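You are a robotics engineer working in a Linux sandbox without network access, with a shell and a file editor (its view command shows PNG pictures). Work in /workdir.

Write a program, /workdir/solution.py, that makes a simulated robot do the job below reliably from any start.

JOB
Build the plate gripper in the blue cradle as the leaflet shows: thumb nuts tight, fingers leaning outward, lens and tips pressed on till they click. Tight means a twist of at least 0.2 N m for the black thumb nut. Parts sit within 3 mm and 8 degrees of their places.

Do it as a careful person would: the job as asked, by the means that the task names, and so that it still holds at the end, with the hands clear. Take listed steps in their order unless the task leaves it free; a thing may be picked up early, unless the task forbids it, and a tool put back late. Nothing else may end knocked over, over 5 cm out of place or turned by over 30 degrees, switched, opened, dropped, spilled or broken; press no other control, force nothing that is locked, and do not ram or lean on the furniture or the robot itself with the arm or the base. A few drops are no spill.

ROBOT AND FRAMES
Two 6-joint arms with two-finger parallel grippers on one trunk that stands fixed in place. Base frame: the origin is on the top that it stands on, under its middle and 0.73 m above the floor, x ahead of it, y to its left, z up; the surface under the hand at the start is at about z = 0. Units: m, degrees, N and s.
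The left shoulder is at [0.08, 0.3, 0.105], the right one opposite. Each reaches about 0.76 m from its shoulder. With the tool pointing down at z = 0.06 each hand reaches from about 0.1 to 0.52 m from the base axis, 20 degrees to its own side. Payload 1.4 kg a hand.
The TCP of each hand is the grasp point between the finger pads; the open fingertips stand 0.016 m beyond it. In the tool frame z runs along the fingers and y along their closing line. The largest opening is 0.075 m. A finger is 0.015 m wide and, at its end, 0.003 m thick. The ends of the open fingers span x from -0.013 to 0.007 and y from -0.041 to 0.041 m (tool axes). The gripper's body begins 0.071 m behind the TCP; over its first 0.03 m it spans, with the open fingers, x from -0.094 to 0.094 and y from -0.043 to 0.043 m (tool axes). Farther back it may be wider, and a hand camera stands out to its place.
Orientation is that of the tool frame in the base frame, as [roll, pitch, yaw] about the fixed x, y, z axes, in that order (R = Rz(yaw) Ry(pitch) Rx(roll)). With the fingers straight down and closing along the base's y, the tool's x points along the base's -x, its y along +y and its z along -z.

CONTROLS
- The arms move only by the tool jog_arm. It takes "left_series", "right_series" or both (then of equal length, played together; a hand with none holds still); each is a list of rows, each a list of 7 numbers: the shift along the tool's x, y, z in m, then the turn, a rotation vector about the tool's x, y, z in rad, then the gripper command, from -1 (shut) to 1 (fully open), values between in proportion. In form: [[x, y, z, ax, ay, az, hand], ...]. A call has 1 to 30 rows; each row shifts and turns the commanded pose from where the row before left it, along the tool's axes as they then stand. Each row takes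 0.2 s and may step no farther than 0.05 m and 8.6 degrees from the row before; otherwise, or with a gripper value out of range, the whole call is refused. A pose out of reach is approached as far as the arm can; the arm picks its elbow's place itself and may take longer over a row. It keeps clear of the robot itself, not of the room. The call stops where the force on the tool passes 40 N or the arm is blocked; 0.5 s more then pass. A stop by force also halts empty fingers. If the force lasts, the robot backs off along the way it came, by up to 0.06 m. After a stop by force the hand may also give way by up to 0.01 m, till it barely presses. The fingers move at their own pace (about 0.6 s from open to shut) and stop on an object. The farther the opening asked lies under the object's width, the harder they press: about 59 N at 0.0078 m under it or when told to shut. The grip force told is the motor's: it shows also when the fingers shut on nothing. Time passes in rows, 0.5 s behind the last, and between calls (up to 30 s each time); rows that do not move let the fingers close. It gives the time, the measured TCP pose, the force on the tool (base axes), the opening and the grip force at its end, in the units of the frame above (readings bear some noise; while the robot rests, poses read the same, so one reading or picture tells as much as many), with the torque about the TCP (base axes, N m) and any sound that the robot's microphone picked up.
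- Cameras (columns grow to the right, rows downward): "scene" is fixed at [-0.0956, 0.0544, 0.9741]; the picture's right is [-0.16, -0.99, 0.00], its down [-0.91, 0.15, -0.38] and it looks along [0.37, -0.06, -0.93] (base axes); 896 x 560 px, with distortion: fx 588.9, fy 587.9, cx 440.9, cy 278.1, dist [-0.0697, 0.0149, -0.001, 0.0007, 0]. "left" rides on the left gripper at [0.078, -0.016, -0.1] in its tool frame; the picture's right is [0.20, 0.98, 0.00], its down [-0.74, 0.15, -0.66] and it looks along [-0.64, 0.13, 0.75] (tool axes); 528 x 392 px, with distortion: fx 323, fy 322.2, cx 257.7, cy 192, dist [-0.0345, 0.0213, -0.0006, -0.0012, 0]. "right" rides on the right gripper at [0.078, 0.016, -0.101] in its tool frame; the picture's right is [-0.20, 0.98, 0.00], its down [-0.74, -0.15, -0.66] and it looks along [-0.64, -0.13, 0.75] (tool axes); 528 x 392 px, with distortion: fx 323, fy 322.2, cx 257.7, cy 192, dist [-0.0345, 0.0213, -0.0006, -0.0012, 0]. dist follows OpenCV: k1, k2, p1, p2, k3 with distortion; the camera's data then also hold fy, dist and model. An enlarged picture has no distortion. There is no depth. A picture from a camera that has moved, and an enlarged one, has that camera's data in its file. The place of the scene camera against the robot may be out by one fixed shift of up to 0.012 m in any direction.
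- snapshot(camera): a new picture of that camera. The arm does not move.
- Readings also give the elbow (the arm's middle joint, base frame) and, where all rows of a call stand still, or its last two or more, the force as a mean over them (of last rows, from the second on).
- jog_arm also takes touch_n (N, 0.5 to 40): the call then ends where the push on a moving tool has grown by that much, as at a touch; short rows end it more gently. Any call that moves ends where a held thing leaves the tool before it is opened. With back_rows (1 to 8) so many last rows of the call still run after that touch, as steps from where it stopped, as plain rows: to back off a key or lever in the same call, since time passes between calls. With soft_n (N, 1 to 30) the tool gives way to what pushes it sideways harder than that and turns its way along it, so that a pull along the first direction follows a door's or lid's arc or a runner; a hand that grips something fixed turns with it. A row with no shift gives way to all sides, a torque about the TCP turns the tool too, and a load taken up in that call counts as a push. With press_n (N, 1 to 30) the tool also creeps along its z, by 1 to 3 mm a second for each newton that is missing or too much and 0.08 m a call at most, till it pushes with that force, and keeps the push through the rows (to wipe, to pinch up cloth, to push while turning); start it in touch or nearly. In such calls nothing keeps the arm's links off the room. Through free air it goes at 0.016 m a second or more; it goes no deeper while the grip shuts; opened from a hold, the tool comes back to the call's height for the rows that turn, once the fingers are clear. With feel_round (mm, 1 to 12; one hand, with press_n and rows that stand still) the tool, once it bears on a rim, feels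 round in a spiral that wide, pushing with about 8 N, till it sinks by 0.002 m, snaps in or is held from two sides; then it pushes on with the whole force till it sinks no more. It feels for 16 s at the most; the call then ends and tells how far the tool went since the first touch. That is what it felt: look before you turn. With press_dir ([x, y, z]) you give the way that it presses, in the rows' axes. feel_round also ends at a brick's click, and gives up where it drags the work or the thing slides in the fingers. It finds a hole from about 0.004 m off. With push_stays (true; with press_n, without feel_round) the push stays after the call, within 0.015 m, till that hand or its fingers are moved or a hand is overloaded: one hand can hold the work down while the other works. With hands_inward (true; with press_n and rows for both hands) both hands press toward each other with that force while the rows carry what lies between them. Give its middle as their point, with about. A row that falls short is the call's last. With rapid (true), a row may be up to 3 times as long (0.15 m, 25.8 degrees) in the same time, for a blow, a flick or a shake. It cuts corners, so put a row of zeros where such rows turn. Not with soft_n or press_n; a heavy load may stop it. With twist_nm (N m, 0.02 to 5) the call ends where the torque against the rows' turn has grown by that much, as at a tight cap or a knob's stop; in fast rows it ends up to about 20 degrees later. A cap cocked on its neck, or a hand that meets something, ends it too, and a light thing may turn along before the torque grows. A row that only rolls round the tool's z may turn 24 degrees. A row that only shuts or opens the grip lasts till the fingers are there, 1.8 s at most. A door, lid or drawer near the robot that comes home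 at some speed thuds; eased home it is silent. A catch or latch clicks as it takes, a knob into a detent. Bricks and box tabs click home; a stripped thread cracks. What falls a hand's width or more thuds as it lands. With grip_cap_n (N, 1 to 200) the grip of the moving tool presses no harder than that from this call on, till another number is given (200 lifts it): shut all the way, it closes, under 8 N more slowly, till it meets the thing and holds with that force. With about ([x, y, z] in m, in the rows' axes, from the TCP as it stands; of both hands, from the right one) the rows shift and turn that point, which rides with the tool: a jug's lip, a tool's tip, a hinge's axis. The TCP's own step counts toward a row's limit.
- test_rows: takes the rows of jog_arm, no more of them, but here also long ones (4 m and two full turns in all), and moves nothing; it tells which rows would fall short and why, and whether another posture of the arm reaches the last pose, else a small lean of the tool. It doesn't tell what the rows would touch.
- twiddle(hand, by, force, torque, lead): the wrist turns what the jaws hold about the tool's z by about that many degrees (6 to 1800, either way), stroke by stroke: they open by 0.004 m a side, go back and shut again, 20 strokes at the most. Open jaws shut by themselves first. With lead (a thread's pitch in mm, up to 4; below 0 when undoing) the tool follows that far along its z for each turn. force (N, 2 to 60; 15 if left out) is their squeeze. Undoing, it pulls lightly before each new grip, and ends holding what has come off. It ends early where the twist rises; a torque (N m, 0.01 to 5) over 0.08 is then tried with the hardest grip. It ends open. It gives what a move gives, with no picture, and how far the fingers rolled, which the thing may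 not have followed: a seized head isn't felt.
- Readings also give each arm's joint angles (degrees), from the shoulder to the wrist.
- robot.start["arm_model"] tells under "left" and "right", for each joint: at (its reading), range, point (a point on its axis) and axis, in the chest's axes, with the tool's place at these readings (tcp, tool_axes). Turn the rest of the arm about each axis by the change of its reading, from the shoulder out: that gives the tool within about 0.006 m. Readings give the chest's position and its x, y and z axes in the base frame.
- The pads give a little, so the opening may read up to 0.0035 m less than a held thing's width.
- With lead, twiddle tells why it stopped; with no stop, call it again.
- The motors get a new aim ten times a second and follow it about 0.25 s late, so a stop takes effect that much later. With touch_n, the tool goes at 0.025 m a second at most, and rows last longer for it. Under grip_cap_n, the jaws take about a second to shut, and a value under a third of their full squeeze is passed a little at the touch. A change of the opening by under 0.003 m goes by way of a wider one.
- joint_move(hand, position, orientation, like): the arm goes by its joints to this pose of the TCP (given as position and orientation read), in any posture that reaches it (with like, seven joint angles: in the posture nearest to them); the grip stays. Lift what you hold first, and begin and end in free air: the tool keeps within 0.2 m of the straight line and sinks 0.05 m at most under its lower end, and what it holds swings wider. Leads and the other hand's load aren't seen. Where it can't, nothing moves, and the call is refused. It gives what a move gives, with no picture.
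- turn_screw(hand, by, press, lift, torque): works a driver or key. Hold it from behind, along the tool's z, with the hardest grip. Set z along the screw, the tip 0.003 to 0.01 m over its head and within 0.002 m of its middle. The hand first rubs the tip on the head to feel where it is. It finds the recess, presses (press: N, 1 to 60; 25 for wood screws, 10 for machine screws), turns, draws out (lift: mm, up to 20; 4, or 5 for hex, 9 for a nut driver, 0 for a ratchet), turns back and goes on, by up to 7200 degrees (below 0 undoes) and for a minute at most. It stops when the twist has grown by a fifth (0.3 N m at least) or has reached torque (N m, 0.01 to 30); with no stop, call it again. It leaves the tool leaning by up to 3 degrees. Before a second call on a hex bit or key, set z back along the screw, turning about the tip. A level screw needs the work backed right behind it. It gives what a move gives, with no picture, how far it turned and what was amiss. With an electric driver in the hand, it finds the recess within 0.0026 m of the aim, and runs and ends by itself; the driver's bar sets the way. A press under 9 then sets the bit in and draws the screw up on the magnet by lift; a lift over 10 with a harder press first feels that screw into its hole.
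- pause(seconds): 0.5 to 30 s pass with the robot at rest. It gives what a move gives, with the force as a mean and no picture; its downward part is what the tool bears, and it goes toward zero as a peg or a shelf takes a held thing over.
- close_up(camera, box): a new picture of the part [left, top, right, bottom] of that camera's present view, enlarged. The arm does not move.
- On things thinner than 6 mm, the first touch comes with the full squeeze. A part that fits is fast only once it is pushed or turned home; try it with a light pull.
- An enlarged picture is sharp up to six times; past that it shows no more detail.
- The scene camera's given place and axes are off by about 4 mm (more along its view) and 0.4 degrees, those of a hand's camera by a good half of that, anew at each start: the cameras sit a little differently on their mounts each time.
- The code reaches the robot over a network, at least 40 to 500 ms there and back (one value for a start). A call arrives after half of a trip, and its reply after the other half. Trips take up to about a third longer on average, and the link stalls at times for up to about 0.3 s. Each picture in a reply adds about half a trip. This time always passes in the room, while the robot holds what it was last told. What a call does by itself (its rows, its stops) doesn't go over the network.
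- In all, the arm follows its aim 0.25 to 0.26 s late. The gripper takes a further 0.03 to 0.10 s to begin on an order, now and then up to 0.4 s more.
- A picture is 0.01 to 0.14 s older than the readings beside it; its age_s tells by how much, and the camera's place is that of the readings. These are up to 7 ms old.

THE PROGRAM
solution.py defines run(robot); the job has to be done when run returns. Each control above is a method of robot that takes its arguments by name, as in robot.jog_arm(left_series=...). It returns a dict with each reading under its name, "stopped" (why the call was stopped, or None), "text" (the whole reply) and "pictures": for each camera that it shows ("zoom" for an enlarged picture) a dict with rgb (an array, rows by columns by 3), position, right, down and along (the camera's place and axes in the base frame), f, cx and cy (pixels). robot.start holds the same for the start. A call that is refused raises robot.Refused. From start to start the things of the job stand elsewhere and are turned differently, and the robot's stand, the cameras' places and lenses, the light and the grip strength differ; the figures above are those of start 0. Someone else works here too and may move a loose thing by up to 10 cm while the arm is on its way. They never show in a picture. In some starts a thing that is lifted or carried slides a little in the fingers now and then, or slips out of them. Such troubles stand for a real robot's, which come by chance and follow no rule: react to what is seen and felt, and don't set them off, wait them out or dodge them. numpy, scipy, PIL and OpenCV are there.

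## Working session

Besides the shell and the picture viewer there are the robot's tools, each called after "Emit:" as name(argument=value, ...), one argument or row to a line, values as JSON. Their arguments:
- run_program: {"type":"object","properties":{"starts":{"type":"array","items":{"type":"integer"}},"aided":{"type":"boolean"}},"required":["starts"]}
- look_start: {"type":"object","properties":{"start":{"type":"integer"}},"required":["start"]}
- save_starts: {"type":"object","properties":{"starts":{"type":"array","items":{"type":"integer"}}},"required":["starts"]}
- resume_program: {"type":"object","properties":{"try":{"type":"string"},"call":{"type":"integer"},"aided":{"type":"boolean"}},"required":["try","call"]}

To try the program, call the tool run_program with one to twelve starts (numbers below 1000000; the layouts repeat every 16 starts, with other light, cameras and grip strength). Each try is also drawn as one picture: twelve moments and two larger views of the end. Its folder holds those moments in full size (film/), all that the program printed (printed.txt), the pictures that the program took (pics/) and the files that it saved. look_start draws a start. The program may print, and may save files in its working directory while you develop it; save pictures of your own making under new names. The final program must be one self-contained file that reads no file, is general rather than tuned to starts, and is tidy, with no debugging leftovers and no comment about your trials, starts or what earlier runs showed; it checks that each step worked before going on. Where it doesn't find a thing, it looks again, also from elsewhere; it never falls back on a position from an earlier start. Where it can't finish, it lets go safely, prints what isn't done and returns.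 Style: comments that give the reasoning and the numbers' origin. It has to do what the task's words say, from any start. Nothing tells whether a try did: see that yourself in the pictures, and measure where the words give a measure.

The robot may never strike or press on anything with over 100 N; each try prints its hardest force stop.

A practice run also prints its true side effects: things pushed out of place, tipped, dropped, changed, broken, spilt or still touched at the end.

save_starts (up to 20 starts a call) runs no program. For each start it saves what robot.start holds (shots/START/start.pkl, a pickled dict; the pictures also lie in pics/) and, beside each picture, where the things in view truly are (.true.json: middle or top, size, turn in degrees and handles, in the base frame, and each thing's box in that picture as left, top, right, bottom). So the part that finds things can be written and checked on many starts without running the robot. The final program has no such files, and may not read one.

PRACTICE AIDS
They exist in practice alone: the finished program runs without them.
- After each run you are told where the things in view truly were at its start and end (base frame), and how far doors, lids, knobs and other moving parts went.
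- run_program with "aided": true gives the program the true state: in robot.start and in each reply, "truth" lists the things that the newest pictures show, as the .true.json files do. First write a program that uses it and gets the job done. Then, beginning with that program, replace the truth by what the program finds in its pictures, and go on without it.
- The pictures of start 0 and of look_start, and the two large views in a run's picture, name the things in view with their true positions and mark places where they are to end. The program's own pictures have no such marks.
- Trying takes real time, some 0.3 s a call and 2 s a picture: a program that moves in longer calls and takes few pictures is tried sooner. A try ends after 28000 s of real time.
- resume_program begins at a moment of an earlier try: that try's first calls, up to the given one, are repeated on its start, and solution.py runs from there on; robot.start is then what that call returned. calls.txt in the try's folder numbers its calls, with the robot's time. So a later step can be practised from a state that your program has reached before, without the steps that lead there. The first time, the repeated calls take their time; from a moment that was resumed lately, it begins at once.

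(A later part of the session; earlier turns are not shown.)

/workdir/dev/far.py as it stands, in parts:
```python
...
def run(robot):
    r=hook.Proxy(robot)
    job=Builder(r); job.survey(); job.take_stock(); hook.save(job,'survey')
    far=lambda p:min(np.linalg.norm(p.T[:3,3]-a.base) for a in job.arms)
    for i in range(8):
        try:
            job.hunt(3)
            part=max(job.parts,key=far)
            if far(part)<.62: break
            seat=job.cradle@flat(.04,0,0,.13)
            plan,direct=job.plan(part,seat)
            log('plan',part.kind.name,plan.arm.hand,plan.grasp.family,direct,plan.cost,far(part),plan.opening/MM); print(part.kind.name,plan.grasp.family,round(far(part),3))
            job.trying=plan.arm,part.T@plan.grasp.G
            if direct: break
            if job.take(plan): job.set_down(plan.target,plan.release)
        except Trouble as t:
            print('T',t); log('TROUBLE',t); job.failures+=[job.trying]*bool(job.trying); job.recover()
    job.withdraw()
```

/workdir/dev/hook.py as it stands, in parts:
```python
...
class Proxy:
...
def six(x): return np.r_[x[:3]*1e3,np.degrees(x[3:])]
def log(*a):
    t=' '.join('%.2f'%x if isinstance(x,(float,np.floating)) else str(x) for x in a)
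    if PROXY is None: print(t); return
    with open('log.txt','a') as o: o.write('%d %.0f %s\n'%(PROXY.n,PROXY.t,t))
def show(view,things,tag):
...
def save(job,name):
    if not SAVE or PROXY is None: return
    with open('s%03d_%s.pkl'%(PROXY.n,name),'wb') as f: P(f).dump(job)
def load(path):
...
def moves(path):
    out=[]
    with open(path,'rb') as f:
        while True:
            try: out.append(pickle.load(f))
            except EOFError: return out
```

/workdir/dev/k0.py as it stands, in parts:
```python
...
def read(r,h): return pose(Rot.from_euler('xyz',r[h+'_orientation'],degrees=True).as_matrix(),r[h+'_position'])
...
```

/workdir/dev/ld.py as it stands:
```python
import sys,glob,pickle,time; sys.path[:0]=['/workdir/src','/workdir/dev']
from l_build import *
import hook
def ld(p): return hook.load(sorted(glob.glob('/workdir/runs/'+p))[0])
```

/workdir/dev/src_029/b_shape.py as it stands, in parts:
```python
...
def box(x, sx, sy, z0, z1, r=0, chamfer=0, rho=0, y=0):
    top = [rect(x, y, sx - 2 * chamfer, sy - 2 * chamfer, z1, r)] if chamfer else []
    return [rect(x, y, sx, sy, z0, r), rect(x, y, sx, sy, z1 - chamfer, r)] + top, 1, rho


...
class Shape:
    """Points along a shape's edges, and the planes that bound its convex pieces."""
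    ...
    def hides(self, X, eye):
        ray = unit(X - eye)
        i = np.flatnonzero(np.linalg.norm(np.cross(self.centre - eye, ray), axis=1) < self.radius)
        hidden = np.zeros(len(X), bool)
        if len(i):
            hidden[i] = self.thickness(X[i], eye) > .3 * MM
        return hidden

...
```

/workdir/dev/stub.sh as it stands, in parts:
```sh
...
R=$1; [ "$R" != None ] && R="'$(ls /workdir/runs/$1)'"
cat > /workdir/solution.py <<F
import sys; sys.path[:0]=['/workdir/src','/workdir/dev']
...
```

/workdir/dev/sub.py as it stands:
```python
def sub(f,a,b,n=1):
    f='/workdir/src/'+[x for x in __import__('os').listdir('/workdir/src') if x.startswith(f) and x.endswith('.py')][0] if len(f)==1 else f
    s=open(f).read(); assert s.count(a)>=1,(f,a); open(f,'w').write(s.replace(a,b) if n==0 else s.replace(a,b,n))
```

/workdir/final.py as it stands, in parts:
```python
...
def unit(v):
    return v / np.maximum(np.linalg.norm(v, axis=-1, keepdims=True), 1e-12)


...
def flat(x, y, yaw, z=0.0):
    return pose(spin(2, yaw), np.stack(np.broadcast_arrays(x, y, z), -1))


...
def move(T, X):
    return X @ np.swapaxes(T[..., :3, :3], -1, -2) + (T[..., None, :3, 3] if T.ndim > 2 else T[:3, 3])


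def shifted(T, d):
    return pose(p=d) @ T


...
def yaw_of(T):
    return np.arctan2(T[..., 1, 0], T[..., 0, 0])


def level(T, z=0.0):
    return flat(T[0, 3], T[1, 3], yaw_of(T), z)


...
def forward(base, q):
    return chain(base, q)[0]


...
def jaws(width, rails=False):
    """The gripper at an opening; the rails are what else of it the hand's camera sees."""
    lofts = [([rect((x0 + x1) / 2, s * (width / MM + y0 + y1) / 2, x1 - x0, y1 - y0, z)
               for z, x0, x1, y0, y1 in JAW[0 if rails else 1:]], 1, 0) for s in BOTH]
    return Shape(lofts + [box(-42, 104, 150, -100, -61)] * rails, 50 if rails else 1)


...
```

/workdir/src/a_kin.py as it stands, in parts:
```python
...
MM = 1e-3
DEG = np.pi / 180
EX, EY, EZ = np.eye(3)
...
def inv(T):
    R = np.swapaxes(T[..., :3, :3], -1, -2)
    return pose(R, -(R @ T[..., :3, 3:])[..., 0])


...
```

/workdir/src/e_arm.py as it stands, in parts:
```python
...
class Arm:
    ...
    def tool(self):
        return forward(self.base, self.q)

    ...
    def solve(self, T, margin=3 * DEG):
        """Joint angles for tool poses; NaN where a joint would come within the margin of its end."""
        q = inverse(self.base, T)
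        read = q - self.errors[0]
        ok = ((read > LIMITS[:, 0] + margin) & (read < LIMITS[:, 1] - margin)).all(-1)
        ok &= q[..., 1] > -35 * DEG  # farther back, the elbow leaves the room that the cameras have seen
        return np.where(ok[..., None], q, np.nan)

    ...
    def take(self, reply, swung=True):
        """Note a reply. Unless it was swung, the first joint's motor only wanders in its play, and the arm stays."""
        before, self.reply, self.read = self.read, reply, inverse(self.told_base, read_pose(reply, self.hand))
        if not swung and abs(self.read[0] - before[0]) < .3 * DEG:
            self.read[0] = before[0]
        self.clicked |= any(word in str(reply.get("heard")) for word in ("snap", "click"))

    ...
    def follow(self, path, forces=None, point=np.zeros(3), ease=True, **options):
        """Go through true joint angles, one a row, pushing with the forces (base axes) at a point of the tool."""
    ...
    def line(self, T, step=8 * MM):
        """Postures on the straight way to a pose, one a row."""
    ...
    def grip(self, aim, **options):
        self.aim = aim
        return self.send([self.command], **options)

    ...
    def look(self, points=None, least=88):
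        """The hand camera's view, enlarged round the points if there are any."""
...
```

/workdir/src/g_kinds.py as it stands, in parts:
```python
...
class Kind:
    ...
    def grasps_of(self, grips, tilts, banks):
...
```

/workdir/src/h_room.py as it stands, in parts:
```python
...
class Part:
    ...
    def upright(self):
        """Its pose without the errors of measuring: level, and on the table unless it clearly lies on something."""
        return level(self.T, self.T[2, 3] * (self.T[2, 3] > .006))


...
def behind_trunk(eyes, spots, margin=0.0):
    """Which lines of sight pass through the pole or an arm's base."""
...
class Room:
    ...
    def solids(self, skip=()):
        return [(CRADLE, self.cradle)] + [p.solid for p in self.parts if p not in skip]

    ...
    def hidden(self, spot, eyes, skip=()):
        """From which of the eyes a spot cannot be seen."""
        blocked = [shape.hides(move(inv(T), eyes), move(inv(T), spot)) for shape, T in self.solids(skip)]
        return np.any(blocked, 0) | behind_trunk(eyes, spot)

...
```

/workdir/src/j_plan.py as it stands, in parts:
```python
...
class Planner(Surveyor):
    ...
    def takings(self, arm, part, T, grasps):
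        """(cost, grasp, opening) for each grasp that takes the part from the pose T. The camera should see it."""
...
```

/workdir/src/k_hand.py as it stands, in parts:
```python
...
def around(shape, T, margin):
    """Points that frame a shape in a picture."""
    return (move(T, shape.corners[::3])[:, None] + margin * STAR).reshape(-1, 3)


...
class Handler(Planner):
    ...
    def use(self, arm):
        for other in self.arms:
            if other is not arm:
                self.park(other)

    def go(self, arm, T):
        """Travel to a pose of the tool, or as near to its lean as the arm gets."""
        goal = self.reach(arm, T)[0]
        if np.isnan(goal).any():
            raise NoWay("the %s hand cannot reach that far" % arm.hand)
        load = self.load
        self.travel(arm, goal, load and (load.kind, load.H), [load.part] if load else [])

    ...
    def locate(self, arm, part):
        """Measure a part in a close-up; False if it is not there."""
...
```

```bash
cd /workdir/dev; python - <<'E'
from sub import sub
sub('i','''        self.outline = ConvexHull(''','''        cells = np.r_[cells, move(self.leaflet, np.array([[.8 * STAND_DEPTH, s * BOARD_WIDTH / 2, 0] for s in BOTH]))]
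        self.outline = ConvexHull(''')
sub('f','''BOARD = Shape([box(.5, 1, 420, 4, 300)], 5)  # its white face
''','''BOARD = Shape([box(.5, 1, 420, 4, 300)], 5)  # its white face
SCREEN = Shape([box(5, 16, 432, 0, 305)], 50)  # what it may hide, its place being known within 6 mm
''')
sub('h','''        blocked = [shape.hides(move(inv(T), eyes), move(inv(T), spot)) for shape, T in self.solids(skip)]
        return np.any(blocked, 0) | behind_trunk(eyes, spot)''','''        solids = self.solids(skip) + [(SCREEN, self.leaflet @ BOARD_LEAN)]
        blocked = [shape.hides(move(inv(T), eyes), move(inv(T), spot)) for shape, T in solids]
        return np.any(blocked, 0) | behind_trunk(eyes, spot, margin)''')
sub('h','def hidden(self, spot, eyes, skip=()):','def hidden(self, spot, eyes, skip=(), margin=0.0):')
sub('k','behind_trunk(view.eye, move(part.T, shape.centre), .02):','self.hidden(move(part.T, shape.centre), view.eye[None], [part], .02)[0]:')
sub('g','''ALONG, ACROSS, ANY = (0, 180), (90, 270), tuple(range(0, 360, 15))''','''ALONG, ACROSS, ANY, FINE = (0, 180), (90, 270), range(0, 360, 15), range(0, 360, 6)''')
sub('g','''"cover": (0, 13, 22, ANY), "nut": (0, 9, 25, ANY), "lens": (0, 5.5, 22, ANY), "finger": (14, 54.5, 7.9, ANY),
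        "tip": (0, 10.5, 17, ANY)}''','''"cover": (0, 13, 22, FINE), "nut": (0, 9, 25, FINE), "lens": (0, 5.5, 22, FINE), "finger": (14, 54.5, 7.9, FINE),
        "tip": (0, 10.5, 17, FINE)}''')
sub('g','''            for heading in headings:
                R = spin''','''            low = max(low, (low + (width / 2 + 11) * MM * s * abs(np.sin(bank * DEG))) - (z - 1) * MM)  # of the open lower jaw
            for heading in headings:
                R = spin''')
E
cat ../src/b_shape.py | sed -n 50,111p
cat > q13f.py <<'E'
from ld import *
for d in ('035_start13','035_start29','035_start45','035_start61'):
    job=ld(d+'/s*survey*'); t0=time.time()
    far=lambda p:min(np.linalg.norm(p.T[:3,3]-a.base) for a in job.arms)
    part=max(job.parts,key=far); arm=job.arms[1]
    keep=job.outline; job.outline=np.array([e for e in keep if not (e[0]>.5 and .2<e[1]<.68)])
    tk=job.takings(arm,part,part.upright,part.kind.stretches)
    print(d,time.time()-t0)
    for c,g,o in sorted(tk,key=lambda t:t[0])[:6]:
        t=part.upright@g.G; q=arm.solve(t)
        print('   %.1f'%c,g.family[3:5],round(np.arctan2(t[1,2],t[0,2])/DEG),round(o*1e3),q/DEG,'z',t[2,3]*1e3//.1/10,[job.hidden(move(part.T,part.kind.shape.centre),(t@arm.mount)[None,:3,3]+h*EZ,[part])[0] for h in (0,.02,.045)])
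E
python q13f.py
```

```text
            after = np.roll(S, -1, 1)
            N = unit(np.cross(after[1:] - S[:-1], S[1:] - after[:-1]))
            up = np.tile(EZ, (S.shape[1], 1))
            radius = np.full(len(up), rho * MM)
            for i in range(len(S)):
                below = sign * (N[i - 1] if i else -up)
                edges.append(np.c_[S[i], after[i], below, sign * N[i] if i < len(N) else up, radius])
            for i, n in enumerate(N):
                edges.append(np.c_[S[i], S[i + 1], sign * np.roll(n, 1, 0), sign * n, radius])
                self.first.append(sum(map(len, planes)))
                signs.append(sign)
                caps = [[0, 0, -1, -S[i, 0, 2]], [0, 0, 1, S[i + 1, 0, 2]]]
                planes.append(np.r_[np.c_[n, (n * S[i]).sum(1)], caps])
                if sign > 0:
                    self.solids.append(np.r_[S[i], S[i + 1]])
        self.planes, self.signs = np.concatenate(planes).astype(np.float32), np.array(signs, np.float32)
        E = np.concatenate(edges)
        length = np.linalg.norm(E[:, 3:6] - E[:, :3], axis=1) / (spacing * MM)
        self.counts = np.maximum(1, np.round(length)).astype(int) if counts is None else counts
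        t = np.concatenate([(np.arange(c) + .5) / c for c in self.counts])
        self.share = np.repeat(length / self.counts, self.counts)
        E = np.repeat(E, self.counts, 0)
        self.P = E[:, :3] + t[:, None] * (E[:, 3:6] - E[:, :3])
        self.D, self.N1, self.N2, self.rho = unit(E[:, 3:6] - E[:, :3]), E[:, 6:9], E[:, 9:12], E[:, 12]
        self.cos = (self.N1 * self.N2).sum(1)
        self.crease = self.cos < .89  # facets of a round face meet at under 27 degrees
        self.corners = np.concatenate(self.solids)
        self.centre = (self.corners.min(0) + self.corners.max(0)) / 2
        self.radius = np.linalg.norm(self.corners - self.centre, axis=1).max()

    def thickness(self, X, eye):
        """How much material lies between the points X and the eye."""
        n, d = self.planes[:, :3], self.planes[:, 3]
        a = X.astype(np.float32) @ n.T - d
        slope = a - (n @ eye.astype(np.float32) - d)
        slope[np.abs(slope) < 1e-9] = 1e-9
        t = a / slope
        enter = np.maximum.reduceat(np.where(slope > 0, t, 0), self.first, 1).clip(0, 1)
        leave = np.minimum.reduceat(np.where(slope > 0, 1, t), self.first, 1).clip(0, 1)
        return np.maximum(leave - enter, 0) @ self.signs * np.linalg.norm(X - eye, axis=1)

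    def hides(self, X, eye):
        ray = unit(X - eye)
        i = np.flatnonzero(np.linalg.norm(np.cross(self.centre - eye, ray), axis=1) < self.radius)
        hidden = np.zeros(len(X), bool)
        if len(i):
            hidden[i] = self.thickness(X[i], eye) > .3 * MM
        return hidden

    def visible(self, eye):
        """The edge points seen from the eye, and which of them are on an outline."""
        front1, front2 = ((N * (eye - self.P)).sum(1) > 0 for N in (self.N1, self.N2))
        i = np.flatnonzero(np.where(self.crease, front1 | front2, front1 ^ front2))
        i = i[self.thickness(self.P[i] + unit(self.N1[i] + self.N2[i]) * .1 * MM, eye) < .15 * MM]
        return i, (front1 ^ front2)[i]

    def points(self, eye, i):
        """Where those edge points show, given the rounding of the edges."""
        v, N1, N2 = unit(eye - self.P[i]), self.N1[i], self.N2[i]
        f1, f2 = (N1 * v).sum(1)[:, None], (N2 * v).sum(1)[:, None]
        n = np.where(f1 * f2 < 0, np.abs(f2) * N1 + np.abs(f1) * N2, N1 + N2)
        return self.P[i] + self.rho[i, None] * (unit(n) - (N1 + N2) / np.maximum(1 + self.cos[i, None], .3))
035_start13 5.058408737182617
   6.0 (40, 64) 24 31 [  6.36  75.42  30.46  11.17 -15.48  32.24] z 23.9 [np.True_, np.False_, np.False_]
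   7.7 (40, 64) 18 31 [ 7.7  71.21 39.09  6.04 -8.92 35.61] z 23.9 [np.True_, np.True_, np.False_]
   11.5 (40, 64) 12 31 [ 9.12 68.93 43.73  3.36 -2.25 38.9 ] z 23.9 [np.True_, np.True_, np.True_]
   12.5 (40, 60) 12 31 [ 9.17 73.95 30.5  15.57 -2.13 38.77] z 24.2 [np.True_, np.True_, np.True_]
   12.5 (40, 60) 6 31 [10.55 72.03 34.33 13.73  4.26 42.46] z 24.2 [np.True_, np.True_, np.True_]
   15.8 (30, 60) 12 26 [ 9.83 75.79 26.18 18.04 -1.56 29.1 ] z 23.1 [np.True_, np.True_, np.True_]
035_start29 4.202675104141235
   8.9 (40, 64) 23 31 [  6.71  75.02  31.37  10.59 -14.92  32.53] z 23.9 [np.True_, np.True_, np.False_]
   11.3 (40, 64) 17 31 [ 8.06 71.04 39.53  5.73 -8.35 35.9 ] z 23.9 [np.True_, np.True_, np.True_]
   12.2 (40, 64) 11 31 [ 9.49 68.86 43.94  3.21 -1.68 39.18] z 23.9 [np.True_, np.True_, np.True_]
   12.8 (40, 60) 11 31 [ 9.52 73.8  30.88 15.33 -1.58 39.08] z 24.2 [np.True_, np.True_, np.True_]
035_start45 4.989462852478027
   5.4 (40, 64) 23 31 [  6.9   73.75  33.32   9.9  -14.8   32.59] z 23.9 [np.True_, np.False_, np.False_]
   7.4 (40, 64) 17 31 [ 8.25 70.06 40.87  5.36 -8.23 35.96] z 23.9 [np.True_, np.True_, np.False_]
   10.0 (40, 64) 11 31 [ 9.69 67.99 45.07  2.96 -1.55 39.24] z 23.9 [np.True_, np.True_, np.True_]
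   10.0 (40, 60) 17 31 [ 8.39 76.56 24.65 19.1  -7.81 35.46] z 24.2 [np.True_, np.True_, np.False_]
   11.5 (40, 60) 11 31 [ 9.72 72.6  32.68 14.73 -1.47 39.15] z 24.2 [np.True_, np.True_, np.True_]
   13.0 (30, 60) 11 26 [10.38 74.22 28.81 16.97 -0.89 29.48] z 23.1 [np.True_, np.True_, np.True_]
035_start61 5.433516025543213
   6.8 (40, 64) 27 31 [  5.83  77.29  26.52  13.83 -19.05  30.31] z 23.9 [np.False_, np.False_, np.False_]
   7.8 (40, 64) 21 31 [  7.12  71.75  37.9    7.04 -12.56  33.76] z 23.9 [np.True_, np.True_, np.False_]
   11.1 (40, 64) 15 31 [ 8.51 68.89 43.74  3.52 -5.94 37.09] z 23.9 [np.True_, np.True_, np.True_]
   13.0 (40, 60) 15 31 [ 8.61 73.89 30.56 15.71 -5.64 36.73] z 24.2 [np.True_, np.True_, np.True_]
```

```bash
cd /workdir; python - <<'E'
s=open('dev/far.py').read()
s=s.replace("""print('T',t); log('TROUBLE',t);""","""print('T',t); log('TROUBLE',t); hook.save(job,'trouble')
            if 'neither' in str(t): break
            """).replace("            \n","").replace("             job.failures","            job.failures")
s=s.replace("if job.take(plan): job.set_down","hook.save(job,'planned')\n            if job.take(plan): hook.save(job,'taken'); job.set_down")
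open('dev/far.py','w').write(s); print(s)
E
cp dev/far.py solution.py; python -c "import solution"
```

```text
import sys; sys.path[:0]=['/workdir/src','/workdir/dev']
from l_build import *
import hook,time,traceback
def run(robot):
    r=hook.Proxy(robot)
    job=Builder(r); job.survey(); job.take_stock(); hook.save(job,'survey')
    far=lambda p:min(np.linalg.norm(p.T[:3,3]-a.base) for a in job.arms)
    for i in range(8):
        try:
            job.hunt(3)
            part=max(job.parts,key=far)
            if far(part)<.62: break
            seat=job.cradle@flat(.04,0,0,.13)
            plan,direct=job.plan(part,seat)
            log('plan',part.kind.name,plan.arm.hand,plan.grasp.family,direct,plan.cost,far(part),plan.opening/MM); print(part.kind.name,plan.grasp.family,round(far(part),3))
            job.trying=plan.arm,part.T@plan.grasp.G
            if direct: break
            hook.save(job,'planned')
            if job.take(plan): hook.save(job,'taken'); job.set_down(plan.target,plan.release)
        except Trouble as t:
            print('T',t); log('TROUBLE',t); hook.save(job,'trouble')
            if 'neither' in str(t): break
            job.failures+=[job.trying]*bool(job.trying); job.recover()
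    job.withdraw()
```

Emit:
run_program(
  starts=[13,29,45,61],
)

```text
start 13: the program ran to its end; ended at 556 s after 135 calls; force stops 0; side effects: none; picture: runs/036_start13/film.png
truly, at the start (base frame, m): drive motor middle [0.266, -0.294, 0.025], turned -176.0 degrees; gripper housing middle [0.249, 0.035, 0.02], turned 30.0 degrees; crank disc middle [0.467, -0.069, 0.008], turned 170.0 degrees; gripper cover middle [0.462, -0.474, 0.014], turned -104.0 degrees; jaw slider middle [0.369, -0.051, 0.017], turned -154.0 degrees; gripper finger middle [0.52, -0.138, 0.032], turned -171.0 degrees; jaw slider middle [0.545, -0.232, 0.017], turned -60.0 degrees; gripper finger middle [0.653, -0.339, 0.032], turned 171.0 degrees; lamp lens middle [0.621, -0.28, 0.009], turned 140.0 degrees; black thumb nut middle [0.277, 0.211, 0.008], turned 164.0 degrees; finger tip middle [0.556, -0.087, 0.009], turned 146.0 degrees; black thumb nut middle [0.312, -0.017, 0.008], turned -64.0 degrees; finger tip middle [0.751, -0.141, 0.009], turned -131.0 degrees; leaflet middle [0.604, 0.08, 0.133], turned -45.0 degrees
truly, at the end (base frame, m): drive motor middle [0.266, -0.294, 0.025], turned -176.0 degrees; gripper housing middle [0.249, 0.035, 0.02], turned 30.0 degrees; crank disc middle [0.467, -0.069, 0.008], turned 170.0 degrees; gripper cover middle [0.462, -0.474, 0.014], turned -104.0 degrees; jaw slider middle [0.369, -0.051, 0.017], turned -154.0 degrees; gripper finger middle [0.52, -0.138, 0.032], turned -171.0 degrees; jaw slider middle [0.545, -0.232, 0.017], turned -60.0 degrees; gripper finger middle [0.653, -0.339, 0.032], turned 171.0 degrees; lamp lens middle [0.621, -0.28, 0.009], turned 140.0 degrees; black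 thumb nut middle [0.277, 0.211, 0.008], turned 164.0 degrees; finger tip middle [0.556, -0.087, 0.009], turned 146.0 degrees; black thumb nut middle [0.312, -0.017, 0.008], turned -64.0 degrees; finger tip middle [0.748, -0.128, 0.009], turned -141.0 degrees
tip (0, 10.5, 17, 40, 64, 0) 0.723
tip (0, 10.5, 17, 40, 64, 0) 0.728
tip (0, 10.5, 17, 40, 64, 0) 0.725
T the jaws came down on something beside the finger tip
tip (0, 10.5, 17, 40, 64, 0) 0.725
T the jaws closed to 0 mm on the finger tip
tip (0, 10.5, 17, 40, 64, 0) 0.726
T neither hand can bring the finger tip to its place

start 29: the program ran to its end; ended at 383 s after 103 calls; force stops 0; side effects: none; picture: runs/036_start29/film.png
truly, at the start (base frame, m): drive motor middle [0.266, -0.294, 0.025], turned -176.0 degrees; gripper housing middle [0.249, 0.035, 0.02], turned 30.0 degrees; crank disc middle [0.467, -0.069, 0.008], turned 170.0 degrees; gripper cover middle [0.462, -0.474, 0.014], turned -104.0 degrees; jaw slider middle [0.369, -0.051, 0.017], turned -154.0 degrees; gripper finger middle [0.52, -0.138, 0.032], turned -171.0 degrees; jaw slider middle [0.545, -0.232, 0.017], turned -60.0 degrees; gripper finger middle [0.653, -0.339, 0.032], turned 171.0 degrees; lamp lens middle [0.621, -0.28, 0.009], turned 140.0 degrees; black thumb nut middle [0.277, 0.211, 0.008], turned 164.0 degrees; finger tip middle [0.556, -0.087, 0.009], turned 146.0 degrees; black thumb nut middle [0.312, -0.017, 0.008], turned -64.0 degrees; finger tip middle [0.751, -0.141, 0.009], turned -131.0 degrees; leaflet middle [0.604, 0.08, 0.133], turned -45.0 degrees
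truly, at the end (base frame, m): drive motor middle [0.266, -0.294, 0.025], turned -176.0 degrees; gripper housing middle [0.249, 0.035, 0.02], turned 30.0 degrees; crank disc middle [0.467, -0.069, 0.008], turned 170.0 degrees; gripper cover middle [0.462, -0.474, 0.014], turned -104.0 degrees; jaw slider middle [0.369, -0.051, 0.017], turned -154.0 degrees; gripper finger middle [0.52, -0.138, 0.032], turned -171.0 degrees; jaw slider middle [0.545, -0.232, 0.017], turned -60.0 degrees; gripper finger middle [0.653, -0.339, 0.032], turned 171.0 degrees; lamp lens middle [0.621, -0.28, 0.009], turned 140.0 degrees; black thumb nut middle [0.277, 0.211, 0.008], turned 164.0 degrees; finger tip middle [0.556, -0.087, 0.009], turned 146.0 degrees; black thumb nut middle [0.312, -0.017, 0.008], turned -64.0 degrees; finger tip middle [0.75, -0.129, 0.009], turned -138.0 degrees
tip (0, 10.5, 17, 40, 64, 0) 0.725
T the jaws closed to 0 mm on the finger tip
tip (0, 10.5, 17, 40, 64, 0) 0.727
T neither hand can bring the finger tip to its place

start 45: the program ran to its end; ended at 568 s after 124 calls; force stops 0; side effects: none; picture: runs/036_start45/film.png
truly, at the start (base frame, m): drive motor middle [0.266, -0.294, 0.025], turned -176.0 degrees; gripper housing middle [0.249, 0.035, 0.02], turned 30.0 degrees; crank disc middle [0.467, -0.069, 0.008], turned 170.0 degrees; gripper cover middle [0.462, -0.474, 0.014], turned -104.0 degrees; jaw slider middle [0.369, -0.051, 0.017], turned -154.0 degrees; gripper finger middle [0.52, -0.138, 0.032], turned -171.0 degrees; jaw slider middle [0.545, -0.232, 0.017], turned -60.0 degrees; gripper finger middle [0.653, -0.339, 0.032], turned 171.0 degrees; lamp lens middle [0.621, -0.28, 0.009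], turned 140.0 degrees; black thumb nut middle [0.277, 0.211, 0.008], turned 164.0 degrees; finger tip middle [0.556, -0.087, 0.009], turned 146.0 degrees; black thumb nut middle [0.312, -0.017, 0.008], turned -64.0 degrees; finger tip middle [0.751, -0.141, 0.009], turned -131.0 degrees; leaflet middle [0.604, 0.08, 0.133], turned -45.0 degrees
truly, at the end (base frame, m): drive motor middle [0.266, -0.294, 0.025], turned -176.0 degrees; gripper housing middle [0.249, 0.035, 0.02], turned 30.0 degrees; crank disc middle [0.467, -0.069, 0.008], turned 170.0 degrees; gripper cover middle [0.462, -0.474, 0.014], turned -104.0 degrees; jaw slider middle [0.369, -0.051, 0.017], turned -154.0 degrees; gripper finger middle [0.52, -0.138, 0.032], turned -171.0 degrees; jaw slider middle [0.545, -0.232, 0.017], turned -60.0 degrees; gripper finger middle [0.653, -0.339, 0.032], turned 171.0 degrees; lamp lens middle [0.621, -0.28, 0.009], turned 140.0 degrees; black thumb nut middle [0.277, 0.211, 0.008], turned 164.0 degrees; finger tip middle [0.556, -0.087, 0.009], turned 146.0 degrees; black thumb nut middle [0.312, -0.017, 0.008], turned -64.0 degrees; finger tip middle [0.736, -0.107, 0.008], turned 174.0 degrees
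tip (0, 10.5, 17, 30, 60, 0) 0.723
tip (0, 10.5, 17, 40, 64, 0) 0.726
tip (0, 10.5, 17, 30, 60, 0) 0.723
tip (0, 10.5, 17, 40, 64, 0) 0.726
T the jaws closed to 0 mm on the finger tip
tip (0, 10.5, 17, 30, 60, 0) 0.724
tip (0, 10.5, 17, 40, 64, 0) 0.722
tip (0, 10.5, 17, 40, 64, 0) 0.725
T the jaws closed to 0 mm on the finger tip
tip (0, 10.5, 17, 40, 64, 0) 0.723

start 61: the program ran to its end; ended at 430 s after 114 calls; force stops 0; side effects: none; picture: runs/036_start61/film.png
truly, at the start (base frame, m): drive motor middle [0.266, -0.294, 0.025], turned -176.0 degrees; gripper housing middle [0.249, 0.035, 0.02], turned 30.0 degrees; crank disc middle [0.467, -0.069, 0.008], turned 170.0 degrees; gripper cover middle [0.462, -0.474, 0.014], turned -104.0 degrees; jaw slider middle [0.369, -0.051, 0.017], turned -154.0 degrees; gripper finger middle [0.52, -0.138, 0.032], turned -171.0 degrees; jaw slider middle [0.545, -0.232, 0.017], turned -60.0 degrees; gripper finger middle [0.653, -0.339, 0.032], turned 171.0 degrees; lamp lens middle [0.621, -0.28, 0.009], turned 140.0 degrees; black thumb nut middle [0.277, 0.211, 0.008], turned 164.0 degrees; finger tip middle [0.556, -0.087, 0.009], turned 146.0 degrees; black thumb nut middle [0.312, -0.017, 0.008], turned -64.0 degrees; finger tip middle [0.751, -0.141, 0.009], turned -131.0 degrees; leaflet middle [0.604, 0.08, 0.133], turned -45.0 degrees
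truly, at the end (base frame, m): drive motor middle [0.266, -0.294, 0.025], turned -176.0 degrees; gripper housing middle [0.249, 0.035, 0.02], turned 30.0 degrees; crank disc middle [0.467, -0.069, 0.008], turned 170.0 degrees; gripper cover middle [0.462, -0.474, 0.014], turned -104.0 degrees; jaw slider middle [0.369, -0.051, 0.017], turned -154.0 degrees; gripper finger middle [0.52, -0.138, 0.032], turned -171.0 degrees; jaw slider middle [0.545, -0.232, 0.017], turned -60.0 degrees; gripper finger middle [0.653, -0.339, 0.032], turned 171.0 degrees; lamp lens middle [0.621, -0.28, 0.009], turned 140.0 degrees; black thumb nut middle [0.277, 0.211, 0.008], turned 164.0 degrees; finger tip middle [0.556, -0.087, 0.009], turned 146.0 degrees; black thumb nut middle [0.312, -0.017, 0.008], turned -64.0 degrees; finger tip middle [0.752, -0.103, 0.009], turned -116.0 degrees
tip (0, 10.5, 17, 40, 64, 0) 0.72
tip (0, 10.5, 17, 40, 64, 0) 0.724
T the jaws closed to 0 mm on the finger tip
tip (0, 10.5, 17, 40, 64, 0) 0.723
T neither hand can bring the finger tip to its place
```

```bash
cd /workdir/runs; for s in 29 61 13; do echo == $s; sed -n '/plan/,$p' 036_start$s/log.txt | cut -c1-150 | head -42; done; ls 036_start29/ov | tail -5
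```

```text
== 29
86 284 plan tip right (0, 10.5, 17, 40, 64, 0) False 20.57 0.72 31.00
90 323 locate tip [ 1.75  0.45  2.57 -0.06 -0.09  0.  ] 0.56
91 326     trim [ 0.02 -0.02 -2.94  0.01 -0.31  0.04] [ 0.    0.98  0.   -0.14  0.   -0.12]
92 328     trim [ 0.13  0.02  2.16  0.07 -0.3   0.04] [ 0.    0.   -1.06  0.    0.    0.  ]
93 329     trim [-0.   -0.04  2.03  0.04 -0.26  0.  ] [ 0.    0.   -0.99  0.    0.    0.  ]
94 331     trim [-0.07 -0.05  1.87  0.   -0.27  0.01] [ 0.    0.   -0.91  0.    0.    0.  ]
95 332     trim [-0.08 -0.04  2.26  0.03 -0.23  0.01] [ 0.   -0.66  0.   -0.25  0.    0.  ]
97 336 at grasp [-2.06 -0.02 -1.57 -0.14  0.91 -0.03] [-1.1  0.3  0.9]
98 337 gripped 0.00 17.00 42.60
98 337 TROUBLE the jaws closed to 0 mm on the finger tip
99 340 plan tip right (0, 10.5, 17, 40, 64, 0) False 22.34 0.73 31.00
101 340 locate tip [ 0.49 10.16  0.82 -0.09  0.06 -0.  ] 0.45
101 340 TROUBLE neither hand can bring the finger tip to its place
== 61
85 264 plan tip right (0, 10.5, 17, 40, 64, 0) False 19.00 0.72 31.00
88 300 locate tip [-0.35 -0.04  0.35 -0.01 -0.07  0.  ] 0.67
88 300 plan tip right (0, 10.5, 17, 40, 64, 0) False 20.58 0.72 31.00
91 334 locate tip [-0.75  0.12  0.37  0.16  0.11 -0.  ] 0.67
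92 337     trim [-0.08 -0.16 -2.58  0.03  0.13 -0.05] [0.   0.76 0.   0.26 0.1  0.  ]
93 339     trim [-0.21 -0.08 -1.59  0.09  0.19  0.05] [0.   0.   0.77 0.   0.   0.  ]
96 344     trim [-0.15  0.21 -3.1   0.08  0.11  0.06] [ 0.    0.    0.    1.32  0.   -0.21]
97 346     trim [ 0.05  0.26 -1.35  0.22 -0.22  0.05] [ 0.    0.    0.    0.55 -0.1  -0.1 ]
98 347 at grasp [-0.91 -1.02  1.43 -0.25  0.56  0.09] [-1.7 -0.3  0.2]
99 348 gripped 0.00 17.00 42.80
99 348 TROUBLE the jaws closed to 0 mm on the finger tip
100 352 plan tip right (0, 10.5, 17, 40, 64, 0) False 22.00 0.72 31.00
103 384 locate tip [ 4.4  11.33  4.22  0.03 -0.12 -0.  ] 0.09
103 384 hunt ['tip'] [ 0.75 -0.14 -0.  ]
106 392 hunt ['tip'] [ 0.7  -0.23  0.  ]
109 400 hunt ['tip'] [ 0.78 -0.08  0.  ]
112 418 TROUBLE neither hand can bring the finger tip to its place
== 13
87 296 plan tip right (0, 10.5, 17, 40, 64, 0) False 20.99 0.72 31.00
91 336 locate tip [ 4.2   0.82 -0.1   0.    0.18  0.  ] 0.66
91 336 plan tip right (0, 10.5, 17, 40, 64, 0) False 22.35 0.73 31.00
94 370 locate tip [ 16.22 -10.54   1.09   0.04  -0.08  -0.  ] 0.10
94 370 hunt ['tip'] [ 0.76 -0.14 -0.  ]
97 383 plan tip right (0, 10.5, 17, 40, 64, 0) False 22.77 0.72 31.00
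101 424 locate tip [ 0.68  0.05  0.36  0.32  0.01 -0.  ] 0.67
102 427     trim [ 0.04  0.21 -1.61  0.11 -0.06  0.01] [ 0.    0.52  0.    0.   -0.15  0.  ]
104 430     trim [-0.02  0.26 -4.12  0.09 -0.43  0.02] [ 0.    0.    1.04 -0.42 -0.15 -0.15]
105 432     trim [-0.21  0.23 -6.64  0.12 -0.28  0.  ] [ 0.    0.    1.51 -0.29 -0.11  0.  ]
106 433     trim [-0.53  0.01 -9.64 -0.   -0.15 -0.11] [ 0.    0.    2.    0.    0.   -0.23]
107 435     trim [ -0.92   0.01 -12.36   0.2    0.1   -0.15] [ 0.    0.    2.58  0.   -0.14  0.  ]
108 436     trim [ -1.73  -0.05 -25.54   0.11   1.06  -0.12] [ 0.    0.    5.28  0.   -0.26  0.  ]
109 438     trim [ -1.72  -0.17 -28.     0.02   1.03  -0.2 ] [ 0.    0.    5.77  0.   -0.06  0.  ]
110 440     trim [ -2.43  -0.34 -41.49  -0.13   1.8   -0.24] [ 0.    0.    8.47  0.   -0.03  0.  ]
111 441     trim [ -0.91  -0.15 -10.22   0.06   0.14  -0.24] [0.   0.   2.14 0.   0.   0.  ]
112 443     trim [ -1.62  -0.24 -26.14  -0.06   0.98  -0.23] [0.   0.   5.39 0.   0.   0.  ]
113 444     trim [ -1.23  -0.16 -27.91   0.02   0.65  -0.22] [ 0.    0.    5.73  0.    0.   -0.23]
114 446     trim [ 0.19 -0.01 -7.87  0.2  -0.29 -0.27] [ 0.    1.12  0.   -0.25  0.16  0.16]
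115 447     trim [-0.4  -0.01 -8.29  0.07  0.22 -0.19] [0.   0.   1.73 0.   0.   0.  ]
116 449 at grasp [ 3.64  0.04 14.83 -0.03 -1.57  0.67] [-4.6 -1.4 -0.6]
116 449 TROUBLE the jaws came down on something beside the finger tip
117 452 plan tip right (0, 10.5, 17, 40, 64, 0) False 24.21 0.73 31.00
120 484 locate tip [0.1  1.29 0.2  0.08 0.23 0.  ] 0.61
122 488     trim [ 0.2   0.14 -3.11 -0.01 -0.37 -0.01] [ 0.    0.    0.8  -0.42  0.   -0.16]
123 490     trim [ 0.2   0.17 -3.02  0.17 -0.3  -0.04] [ 0.    0.    0.78 -0.41  0.    0.  ]
124 491     trim [ 0.18  0.21 -2.7   0.21 -0.3  -0.02] [ 0.    0.    0.73 -0.42 -0.09  0.  ]
125 493 at grasp [-0.4  -1.34 -2.03 -0.3   0.54  0.02] [-5.7 -0.4  0.4]
126 494 gripped 0.10 17.00 43.10
126 494 TROUBLE the jaws closed to 0 mm on the finger tip
127 497 plan tip right (0, 10.5, 17, 40, 64, 0) False 26.03 0.73 31.00
130 529 locate tip [-6.81 -9.08  0.39 -0.14  0.03 -0.  ] 0.24
130 529 hunt ['tip'] [ 0.76 -0.14 -0.  ]
133 542 TROUBLE neither hand can bring the finger tip to its place
082_lookat.jpg
084_lookat.jpg
086_lookat.jpg
090_locate.jpg
101_locate.jpg
```

```bash
cd /workdir/dev; cat > q13g.py <<'E'
from ld import *
for m in hook.moves('/workdir/runs/036_start13/moves.pkl'):
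    if 99<=m['n']<=117 or 120<=m['n']<=126:
        T=forward(BASES['right'],m['read']); C=forward(BASES['right'],m['path'][-1])
        print(m['n'],len(m['path']),'aim',m['path'][-2][1:4]/DEG,'cmd',m['path'][-1][1:4]/DEG,'read',m['read'][1:4]/DEG,'z %.1f cz %.1f'%(T[2,3]*1e3,C[2,3]*1e3),m['force'],m['stopped'])
E
python q13g.py; grep -E '^\[(105|108|110),' ../runs/036_start13/replies.txt | cut -c1-1200
```

```text
99 18 aim [73.22 32.7  13.  ] cmd [73.87 31.72 13.96] read [72.63 32.91 13.36] z 34.3 cz 26.6 [-6.4 -0.6  0.7] None
102 6 aim [74.61 31.44 12.11] cmd [74.07 32.29 12.98] read [73.1  32.69 13.14] z 31.2 cz 23.2 [-5.3  0.   0.3] None
103 5 aim [75.13 32.29 12.98] cmd [73.93 32.29 12.98] read [74.49 31.29 13.83] z 23.0 cz 24.9 [-4.9 -0.3 -0.2] None
104 5 aim [73.73 34.13 10.91] cmd [74.31 33.25 11.79] read [74.38 31.33 13.69] z 24.4 cz 16.8 [-4.9 -1.6  0.1] None
105 5 aim [74.31 34.34 11.04] cmd [74.31 32.16 13.23] read [74.65 30.23 13.99] z 28.6 cz 20.5 [-3.8 -0.5  0.1] None
106 5 aim [74.31 33.71 11.48] cmd [74.31 31.53 13.66] read [76.16 26.55 15.56] z 33.5 cz 23.9 [-3.1  0.  -0.7] None
107 5 aim [74.31 30.52 13.66] cmd [74.31 28.33 13.66] read [78.18 21.87 17.62] z 37.9 cz 48.2 [ 3.1 -0.2 -0.1] None
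108 5 aim [74.31 26.43 13.66] cmd [74.31 24.25 13.66] read [77.92 19.92 16.69] z 59.2 cz 80.2 [-2.4  0.2 -1. ] None
109 5 aim [74.31 27.17 13.66] cmd [74.31 24.99 13.66] read [77.96 19.18 17.1 ] z 63.2 cz 74.4 [ 0.7 -0.2  0.6] None
110 5 aim [74.31 26.92 13.66] cmd [74.31 24.74 13.66] read [77.27 17.89 16.18] z 85.0 cz 76.4 [-2.3 -0.5  1. ] None
111 5 aim [74.31 28.33 13.66] cmd [74.31 26.15 13.66] read [79.   20.88 17.97] z 34.5 cz 65.5 [ 0.9 -0.3 -1.6] None
112 5 aim [74.31 24.99 13.66] cmd [74.31 22.81 13.66] read [77.81 19.97 16.74] z 60.2 cz 91.6 [ 1.5 -0.6 -1.6] None
113 5 aim [74.31 27.34 13.66] cmd [74.31 25.15 13.66] read [75.02 24.74 15.  ] z 63.1 cz 73.3 [-1.3 -0.3  0. ] None
114 6 aim [74.31 32.45 13.66] cmd [74.31 30.27 13.66] read [73.57 31.99 13.38] z 30.4 cz 33.6 [-5.8 -0.4  0. ] None
115 5 aim [75.55 30.27 10.81] cmd [74.97 30.27 13.  ] read [74.86 29.91 13.26] z 31.0 cz 27.9 [-3.2 -0.4  0.1] None
116 5 aim [74.97 32.04 13.  ] cmd [74.97 31.4  13.  ] read [74.34 30.77 12.86] z 31.9 cz 19.3 [-4.6 -1.4 -0.6] None
117 12 aim [70.99 30.13 14.27] cmd [71.56 29.21 15.16] read [74.03 26.01 17.26] z 57.9 cz 70.2 [ 2.7 -0.2 -0.1] None
121 6 aim [74.83 31.9  12.27] cmd [74.32 31.9  13.16] read [73.15 33.11 12.92] z 28.1 cz 22.6 [-1.7 -0.4  0.7] None
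122 6 aim [75.02 32.9  11.16] cmd [74.51 32.9  12.02] read [73.7  33.09 12.58] z 22.9 cz 16.4 [-1.5 -0.4  0.8] None
123 5 aim [74.51 34.49 10.74] cmd [74.51 33.74 12.1 ] read [73.69 33.15 12.59] z 22.4 cz 9.7 [-1.8  0.   0.9] None
124 5 aim [74.51 35.37 10.23] cmd [74.51 33.74 12.11] read [73.73 33.12 12.64] z 21.9 cz 9.6 [-1.5 -0.3  0.9] None
125 5 aim [74.51 35.86  9.94] cmd [74.51 33.66 12.15] read [74.81 31.99 13.12] z 16.0 cz 10.2 [-5.7 -0.4  0.4] None
126 2 aim [74.51 33.66 12.15] cmd [74.51 33.66 12.15] read [74.17 32.59 11.76] z 23.7 cz 10.2 [-2.75 -0.35  0.25] None
[105, "jog_arm", {"stopped": null, "time_s": 431.5, "left_position": [0.1996, 0.3988, 0.1662], "left_orientation": [179.9, 2.9, -145.1], "left_wrist_force": [-0.1, 0.4, -0.7], "left_ft_torque": [0.01, 0.0, 0.03], "left_grip_width": 0.0001, "left_finger_force": 43.0, "left_joint angles": [-35.2, -14.2, 0.0, 107.1, 84.2, 90.1, -0.2], "left_elbow": [0.0233, 0.2738, 0.3613], "right_position": [0.7563, -0.1441, 0.0286], "right_orientation": [127.1, 39.0, 138.5], "right_wrist_force": [-3.8, -0.5, 0.1], "right_ft_torque": [-0.01, -0.01, 0.0], "right_grip_width": 0.031, "right_finger_force": 0.1, "right_joint angles": [7.3, 74.7, 0.0, 30.2, 14.0, 76.1, 37.0], "right_elbow": [0.3289, -0.2645, 0.1739], "right joints allow a turn about the tool's z of": [80.0, -150.0], "chest position": [0.0, -0.0, 0.105], "chest axes": [[1.0, 0.0, 0.0], [0.0, 1.0, 0.0], [0.0, 0.0, 1.0]]}]
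[108, "jog_arm", {"stopped": null, "time_s": 436.4, "left_position": [0.1996, 0.3988, 0.1662], "left_orientation": [179.9, 2.9, -145.1], "left_wrist_force": [-0.5, 0.3, 0.4], "left_ft_torque": [0.01, -0.02, 0.0], "left_grip_width": 0.0001, "left_finger_force": 43.1, "left_joint angles": [-35.2, -14.2, 0.0, 107.1, 84.2, 90.1, -0.2], "left_elbow": [0.0233, 0.2738, 0.3613], "right_position": [0.7681, -0.1415, 0.0592], "right_orientation": [122.8, 42.0, 136.2], "right_wrist_force": [-2.4, 0.2, -1.0], "right_ft_torque": [0.03, -0.07, 0.01], "right_grip_width": 0.031, "right_finger_force": 0.0, "right_joint angles": [7.4, 78.1, 0.0, 19.7, 16.8, 75.9, 36.7], "right_elbow": [0.3355, -0.262, 0.1618], "right joints allow a turn about the tool's z of": [80.0, -150.0], "chest position": [0.0, -0.0, 0.105], "chest axes": [[1.0, 0.0, 0.0], [0.0, 1.0, 0.0], [0.0, 0.0, 1.0]]}]
[110, "jog_arm", {"stopped": null, "time_s": 439.6, "left_position": [0.1996, 0.3988, 0.1662], "left_orientation": [179.9, 2.9, -145.1], "left_wrist_force": [0.5, -0.7, -0.1], "left_ft_torque": [0.01, 0.01, 0.05], "left_grip_width": 0.0001, "left_finger_force": 42.8, "left_joint angles": [-35.2, -14.2, 0.0, 107.1, 84.2, 90.1, -0.2], "left_elbow": [0.0233, 0.2738, 0.3613], "right_position": [0.7722, -0.1403, 0.085], "right_orientation": [119.2, 43.8, 134.1], "right_wrist_force": [-2.3, -0.5, 1.0], "right_ft_torque": [-0.03, 0.0, 0.0], "right_grip_width": 0.031, "right_finger_force": 0.1, "right_joint angles": [7.4, 77.2, 0.0, 18.1, 16.0, 75.4, 36.7], "right_elbow": [0.3363, -0.2638, 0.1646], "right joints allow a turn about the tool's z of": [20.0, -10.0], "chest position": [0.0, -0.0, 0.105], "chest axes": [[1.0, 0.0, 0.0], [0.0, 1.0, 0.0], [0.0, 0.0, 1.0]]}]
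```

```bash
cd /workdir; ls runs/036_start29/*.pkl runs/036_start61/*.pkl runs/036_start45/*.pkl runs/036_start13/*.pkl; cat > dev/x1.py <<'E'
import sys; sys.path[:0]=['/workdir/src','/workdir/dev']
from l_build import *
import hook,time,traceback,glob
PKL,TILT,BANK,HEAD,CAP=%s
def run(robot):
    r=hook.Proxy(robot); job=hook.load(PKL)
    far=lambda p:min(np.linalg.norm(p.T[:3,3]-a.base) for a in job.arms)
    part=max(job.parts,key=far); arm=job.arms[1]; kind=part.kind
    part.T=level(part.T,part.T[2,3])@flat(0,0,-yaw_of(part.T))
    g=kind.grasps_of([(0,10.5,17,[HEAD],1,False)],[TILT],[BANK])[0]; G=g.G
    job.use(arm); arm.aim=.031
    job.go(arm,shifted(part.T@G,.022*EZ))
    print(job.locate(arm,part),part.T[:3,3]*1e3)
    goal=part.T@G
    def rep(tag):
        print(tag,six(gap(goal,arm.tool)),arm.force,round(arm.width*1e3,1),arm.q[2]/DEG//1)
        v=arm.look(around(kind.shape,arm.tool@inv(G),.015)); show(v,[(kind.shape,part.T),(jaws(round(arm.width,4)),v.tool)],tag)
    rep('hover')
    path=arm.line(shifted(goal,-.002*EZ),3*MM); path+=path[-1:]*4
    F=np.outer(np.clip((np.arange(len(path))-len(path)+5)/2,0,1),-2.5*EZ)
    arm.follow(path,F,TIP_Z*EZ,False); rep('down')
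    arm.grip(0.0,grip_cap_n=CAP); rep('grip')
    arm.follow(arm.line(shifted(goal,.02*EZ+.02*unit((arm.base-goal[:3,3])*[1,1,0])),3*MM)); rep('up')
    arm.follow(arm.line(shifted(goal,.02*EZ+.1*unit((arm.base-goal[:3,3])*[1,1,0])),10*MM)); rep('back')
E
python - <<'E'
s=open('/workdir/dev/x1.py').read()
open('/workdir/solution.py','w').write(s%repr(('/workdir/runs/036_start29/s086_planned.pkl',64,40,22,12)))
E
```

```text
runs/036_start13/moves.pkl
runs/036_start13/s087_planned.pkl
runs/036_start13/s087_survey.pkl
runs/036_start13/s091_planned.pkl
runs/036_start13/s097_planned.pkl
runs/036_start13/s116_trouble.pkl
runs/036_start13/s117_planned.pkl
runs/036_start13/s126_trouble.pkl
runs/036_start13/s127_planned.pkl
runs/036_start13/s133_trouble.pkl
runs/036_start29/moves.pkl
runs/036_start29/s086_planned.pkl
runs/036_start29/s086_survey.pkl
runs/036_start29/s098_trouble.pkl
runs/036_start29/s099_planned.pkl
runs/036_start29/s101_trouble.pkl
runs/036_start45/moves.pkl
runs/036_start45/s079_planned.pkl
runs/036_start45/s079_survey.pkl
runs/036_start45/s082_planned.pkl
runs/036_start45/s087_planned.pkl
runs/036_start45/s090_planned.pkl
runs/036_start45/s102_trouble.pkl
runs/036_start45/s103_planned.pkl
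runs/036_start45/s108_planned.pkl
runs/036_start45/s111_planned.pkl
runs/036_start45/s119_trouble.pkl
runs/036_start45/s120_planned.pkl
runs/036_start61/moves.pkl
runs/036_start61/s085_planned.pkl
runs/036_start61/s085_survey.pkl
runs/036_start61/s088_planned.pkl
runs/036_start61/s099_trouble.pkl
runs/036_start61/s100_planned.pkl
runs/036_start61/s112_trouble.pkl
```

Emit:
resume_program(
  try="036_start29",
  call=86,
)

```text
start 29: the program ran to its end; ended at 307 s after 12 calls; force stops 0; side effects: grip tip1 is still touched; grip tip1 does not stay where it was left; picture: runs/037_start29/film.png
truly, at the start (base frame, m): drive motor middle [0.266, -0.294, 0.025], turned -176.0 degrees; gripper housing middle [0.249, 0.035, 0.02], turned 30.0 degrees; crank disc middle [0.467, -0.069, 0.008], turned 170.0 degrees; gripper cover middle [0.462, -0.474, 0.014], turned -104.0 degrees; jaw slider middle [0.369, -0.051, 0.017], turned -154.0 degrees; gripper finger middle [0.52, -0.138, 0.032], turned -171.0 degrees; jaw slider middle [0.545, -0.232, 0.017], turned -60.0 degrees; gripper finger middle [0.653, -0.339, 0.032], turned 171.0 degrees; lamp lens middle [0.621, -0.28, 0.009], turned 140.0 degrees; black thumb nut middle [0.277, 0.211, 0.008], turned 164.0 degrees; finger tip middle [0.556, -0.087, 0.009], turned 146.0 degrees; black thumb nut middle [0.312, -0.017, 0.008], turned -64.0 degrees; finger tip middle [0.751, -0.141, 0.009], turned -131.0 degrees; leaflet middle [0.604, 0.08, 0.133], turned -45.0 degrees
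truly, at the end (base frame, m): drive motor middle [0.266, -0.294, 0.025], turned -176.0 degrees; gripper housing middle [0.249, 0.035, 0.02], turned 30.0 degrees; gripper cover middle [0.462, -0.474, 0.014], turned -104.0 degrees; jaw slider middle [0.369, -0.051, 0.017], turned -154.0 degrees; gripper finger middle [0.492, -0.143, 0.032], turned -179.0 degrees; jaw slider middle [0.545, -0.232, 0.017], turned -60.0 degrees; gripper finger middle [0.653, -0.339, 0.032], turned 171.0 degrees; lamp lens middle [0.621, -0.28, 0.009], turned 140.0 degrees; black thumb nut middle [0.277, 0.211, 0.008], turned 164.0 degrees; finger tip middle [0.556, -0.087, 0.009], turned 146.0 degrees; black thumb nut middle [0.312, -0.017, 0.008], turned -64.0 degrees; finger tip middle [0.656, -0.155, 0.022], turned -138.0 degrees; leaflet middle [0.604, 0.08, 0.133], turned -45.0 degrees; solvent bottle middle [0.909, -0.491, 0.036], turned -45.0 degrees; level probe middle [0.88, -0.52, 0.03], turned -45.0 degrees; teach pin middle [0.852, -0.548, 0.03], turned -45.0 degrees
True [ 757.62 -141.44    0.75]
hover [-4.5   0.28 28.47 -0.35 -0.05  0.02] [-7.   0.1 -0.3] 30.9 30.0
down [-2.43  0.97 -2.42  0.23  0.42  0.09] [-6.52 -0.95  2.97] 31.1 32.0
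grip [-0.56 -0.37 -2.67  0.42  0.38 -0.02] [-6.31 -0.99  2.58] 18.4 30.0
up [-21.34  -3.25   4.19  -0.14   1.41  -0.15] [ 5.5 -0.2 -0.4] 15.7 47.0
back [-99.21 -18.68  12.71  -0.17   0.84   0.17] [ 0.5  0.1 -0.1] 15.7 86.0
```

```bash
cd /workdir/dev; ls ../runs/037_start29/ov; python - <<'E'
import cv2,numpy as np,glob
fs=sorted(glob.glob('/workdir/runs/037_start29/ov/*'))[-6:]
ims=[cv2.resize(cv2.imread(f),(594,441)) for f in fs]
cv2.imwrite('/workdir/pics/m0.png',np.vstack([np.hstack(ims[:3]),np.hstack(ims[3:])]))
E
```

```text
089_locate.jpg
090_hover.jpg
092_down.jpg
094_grip.jpg
096_up.jpg
098_back.jpg
```

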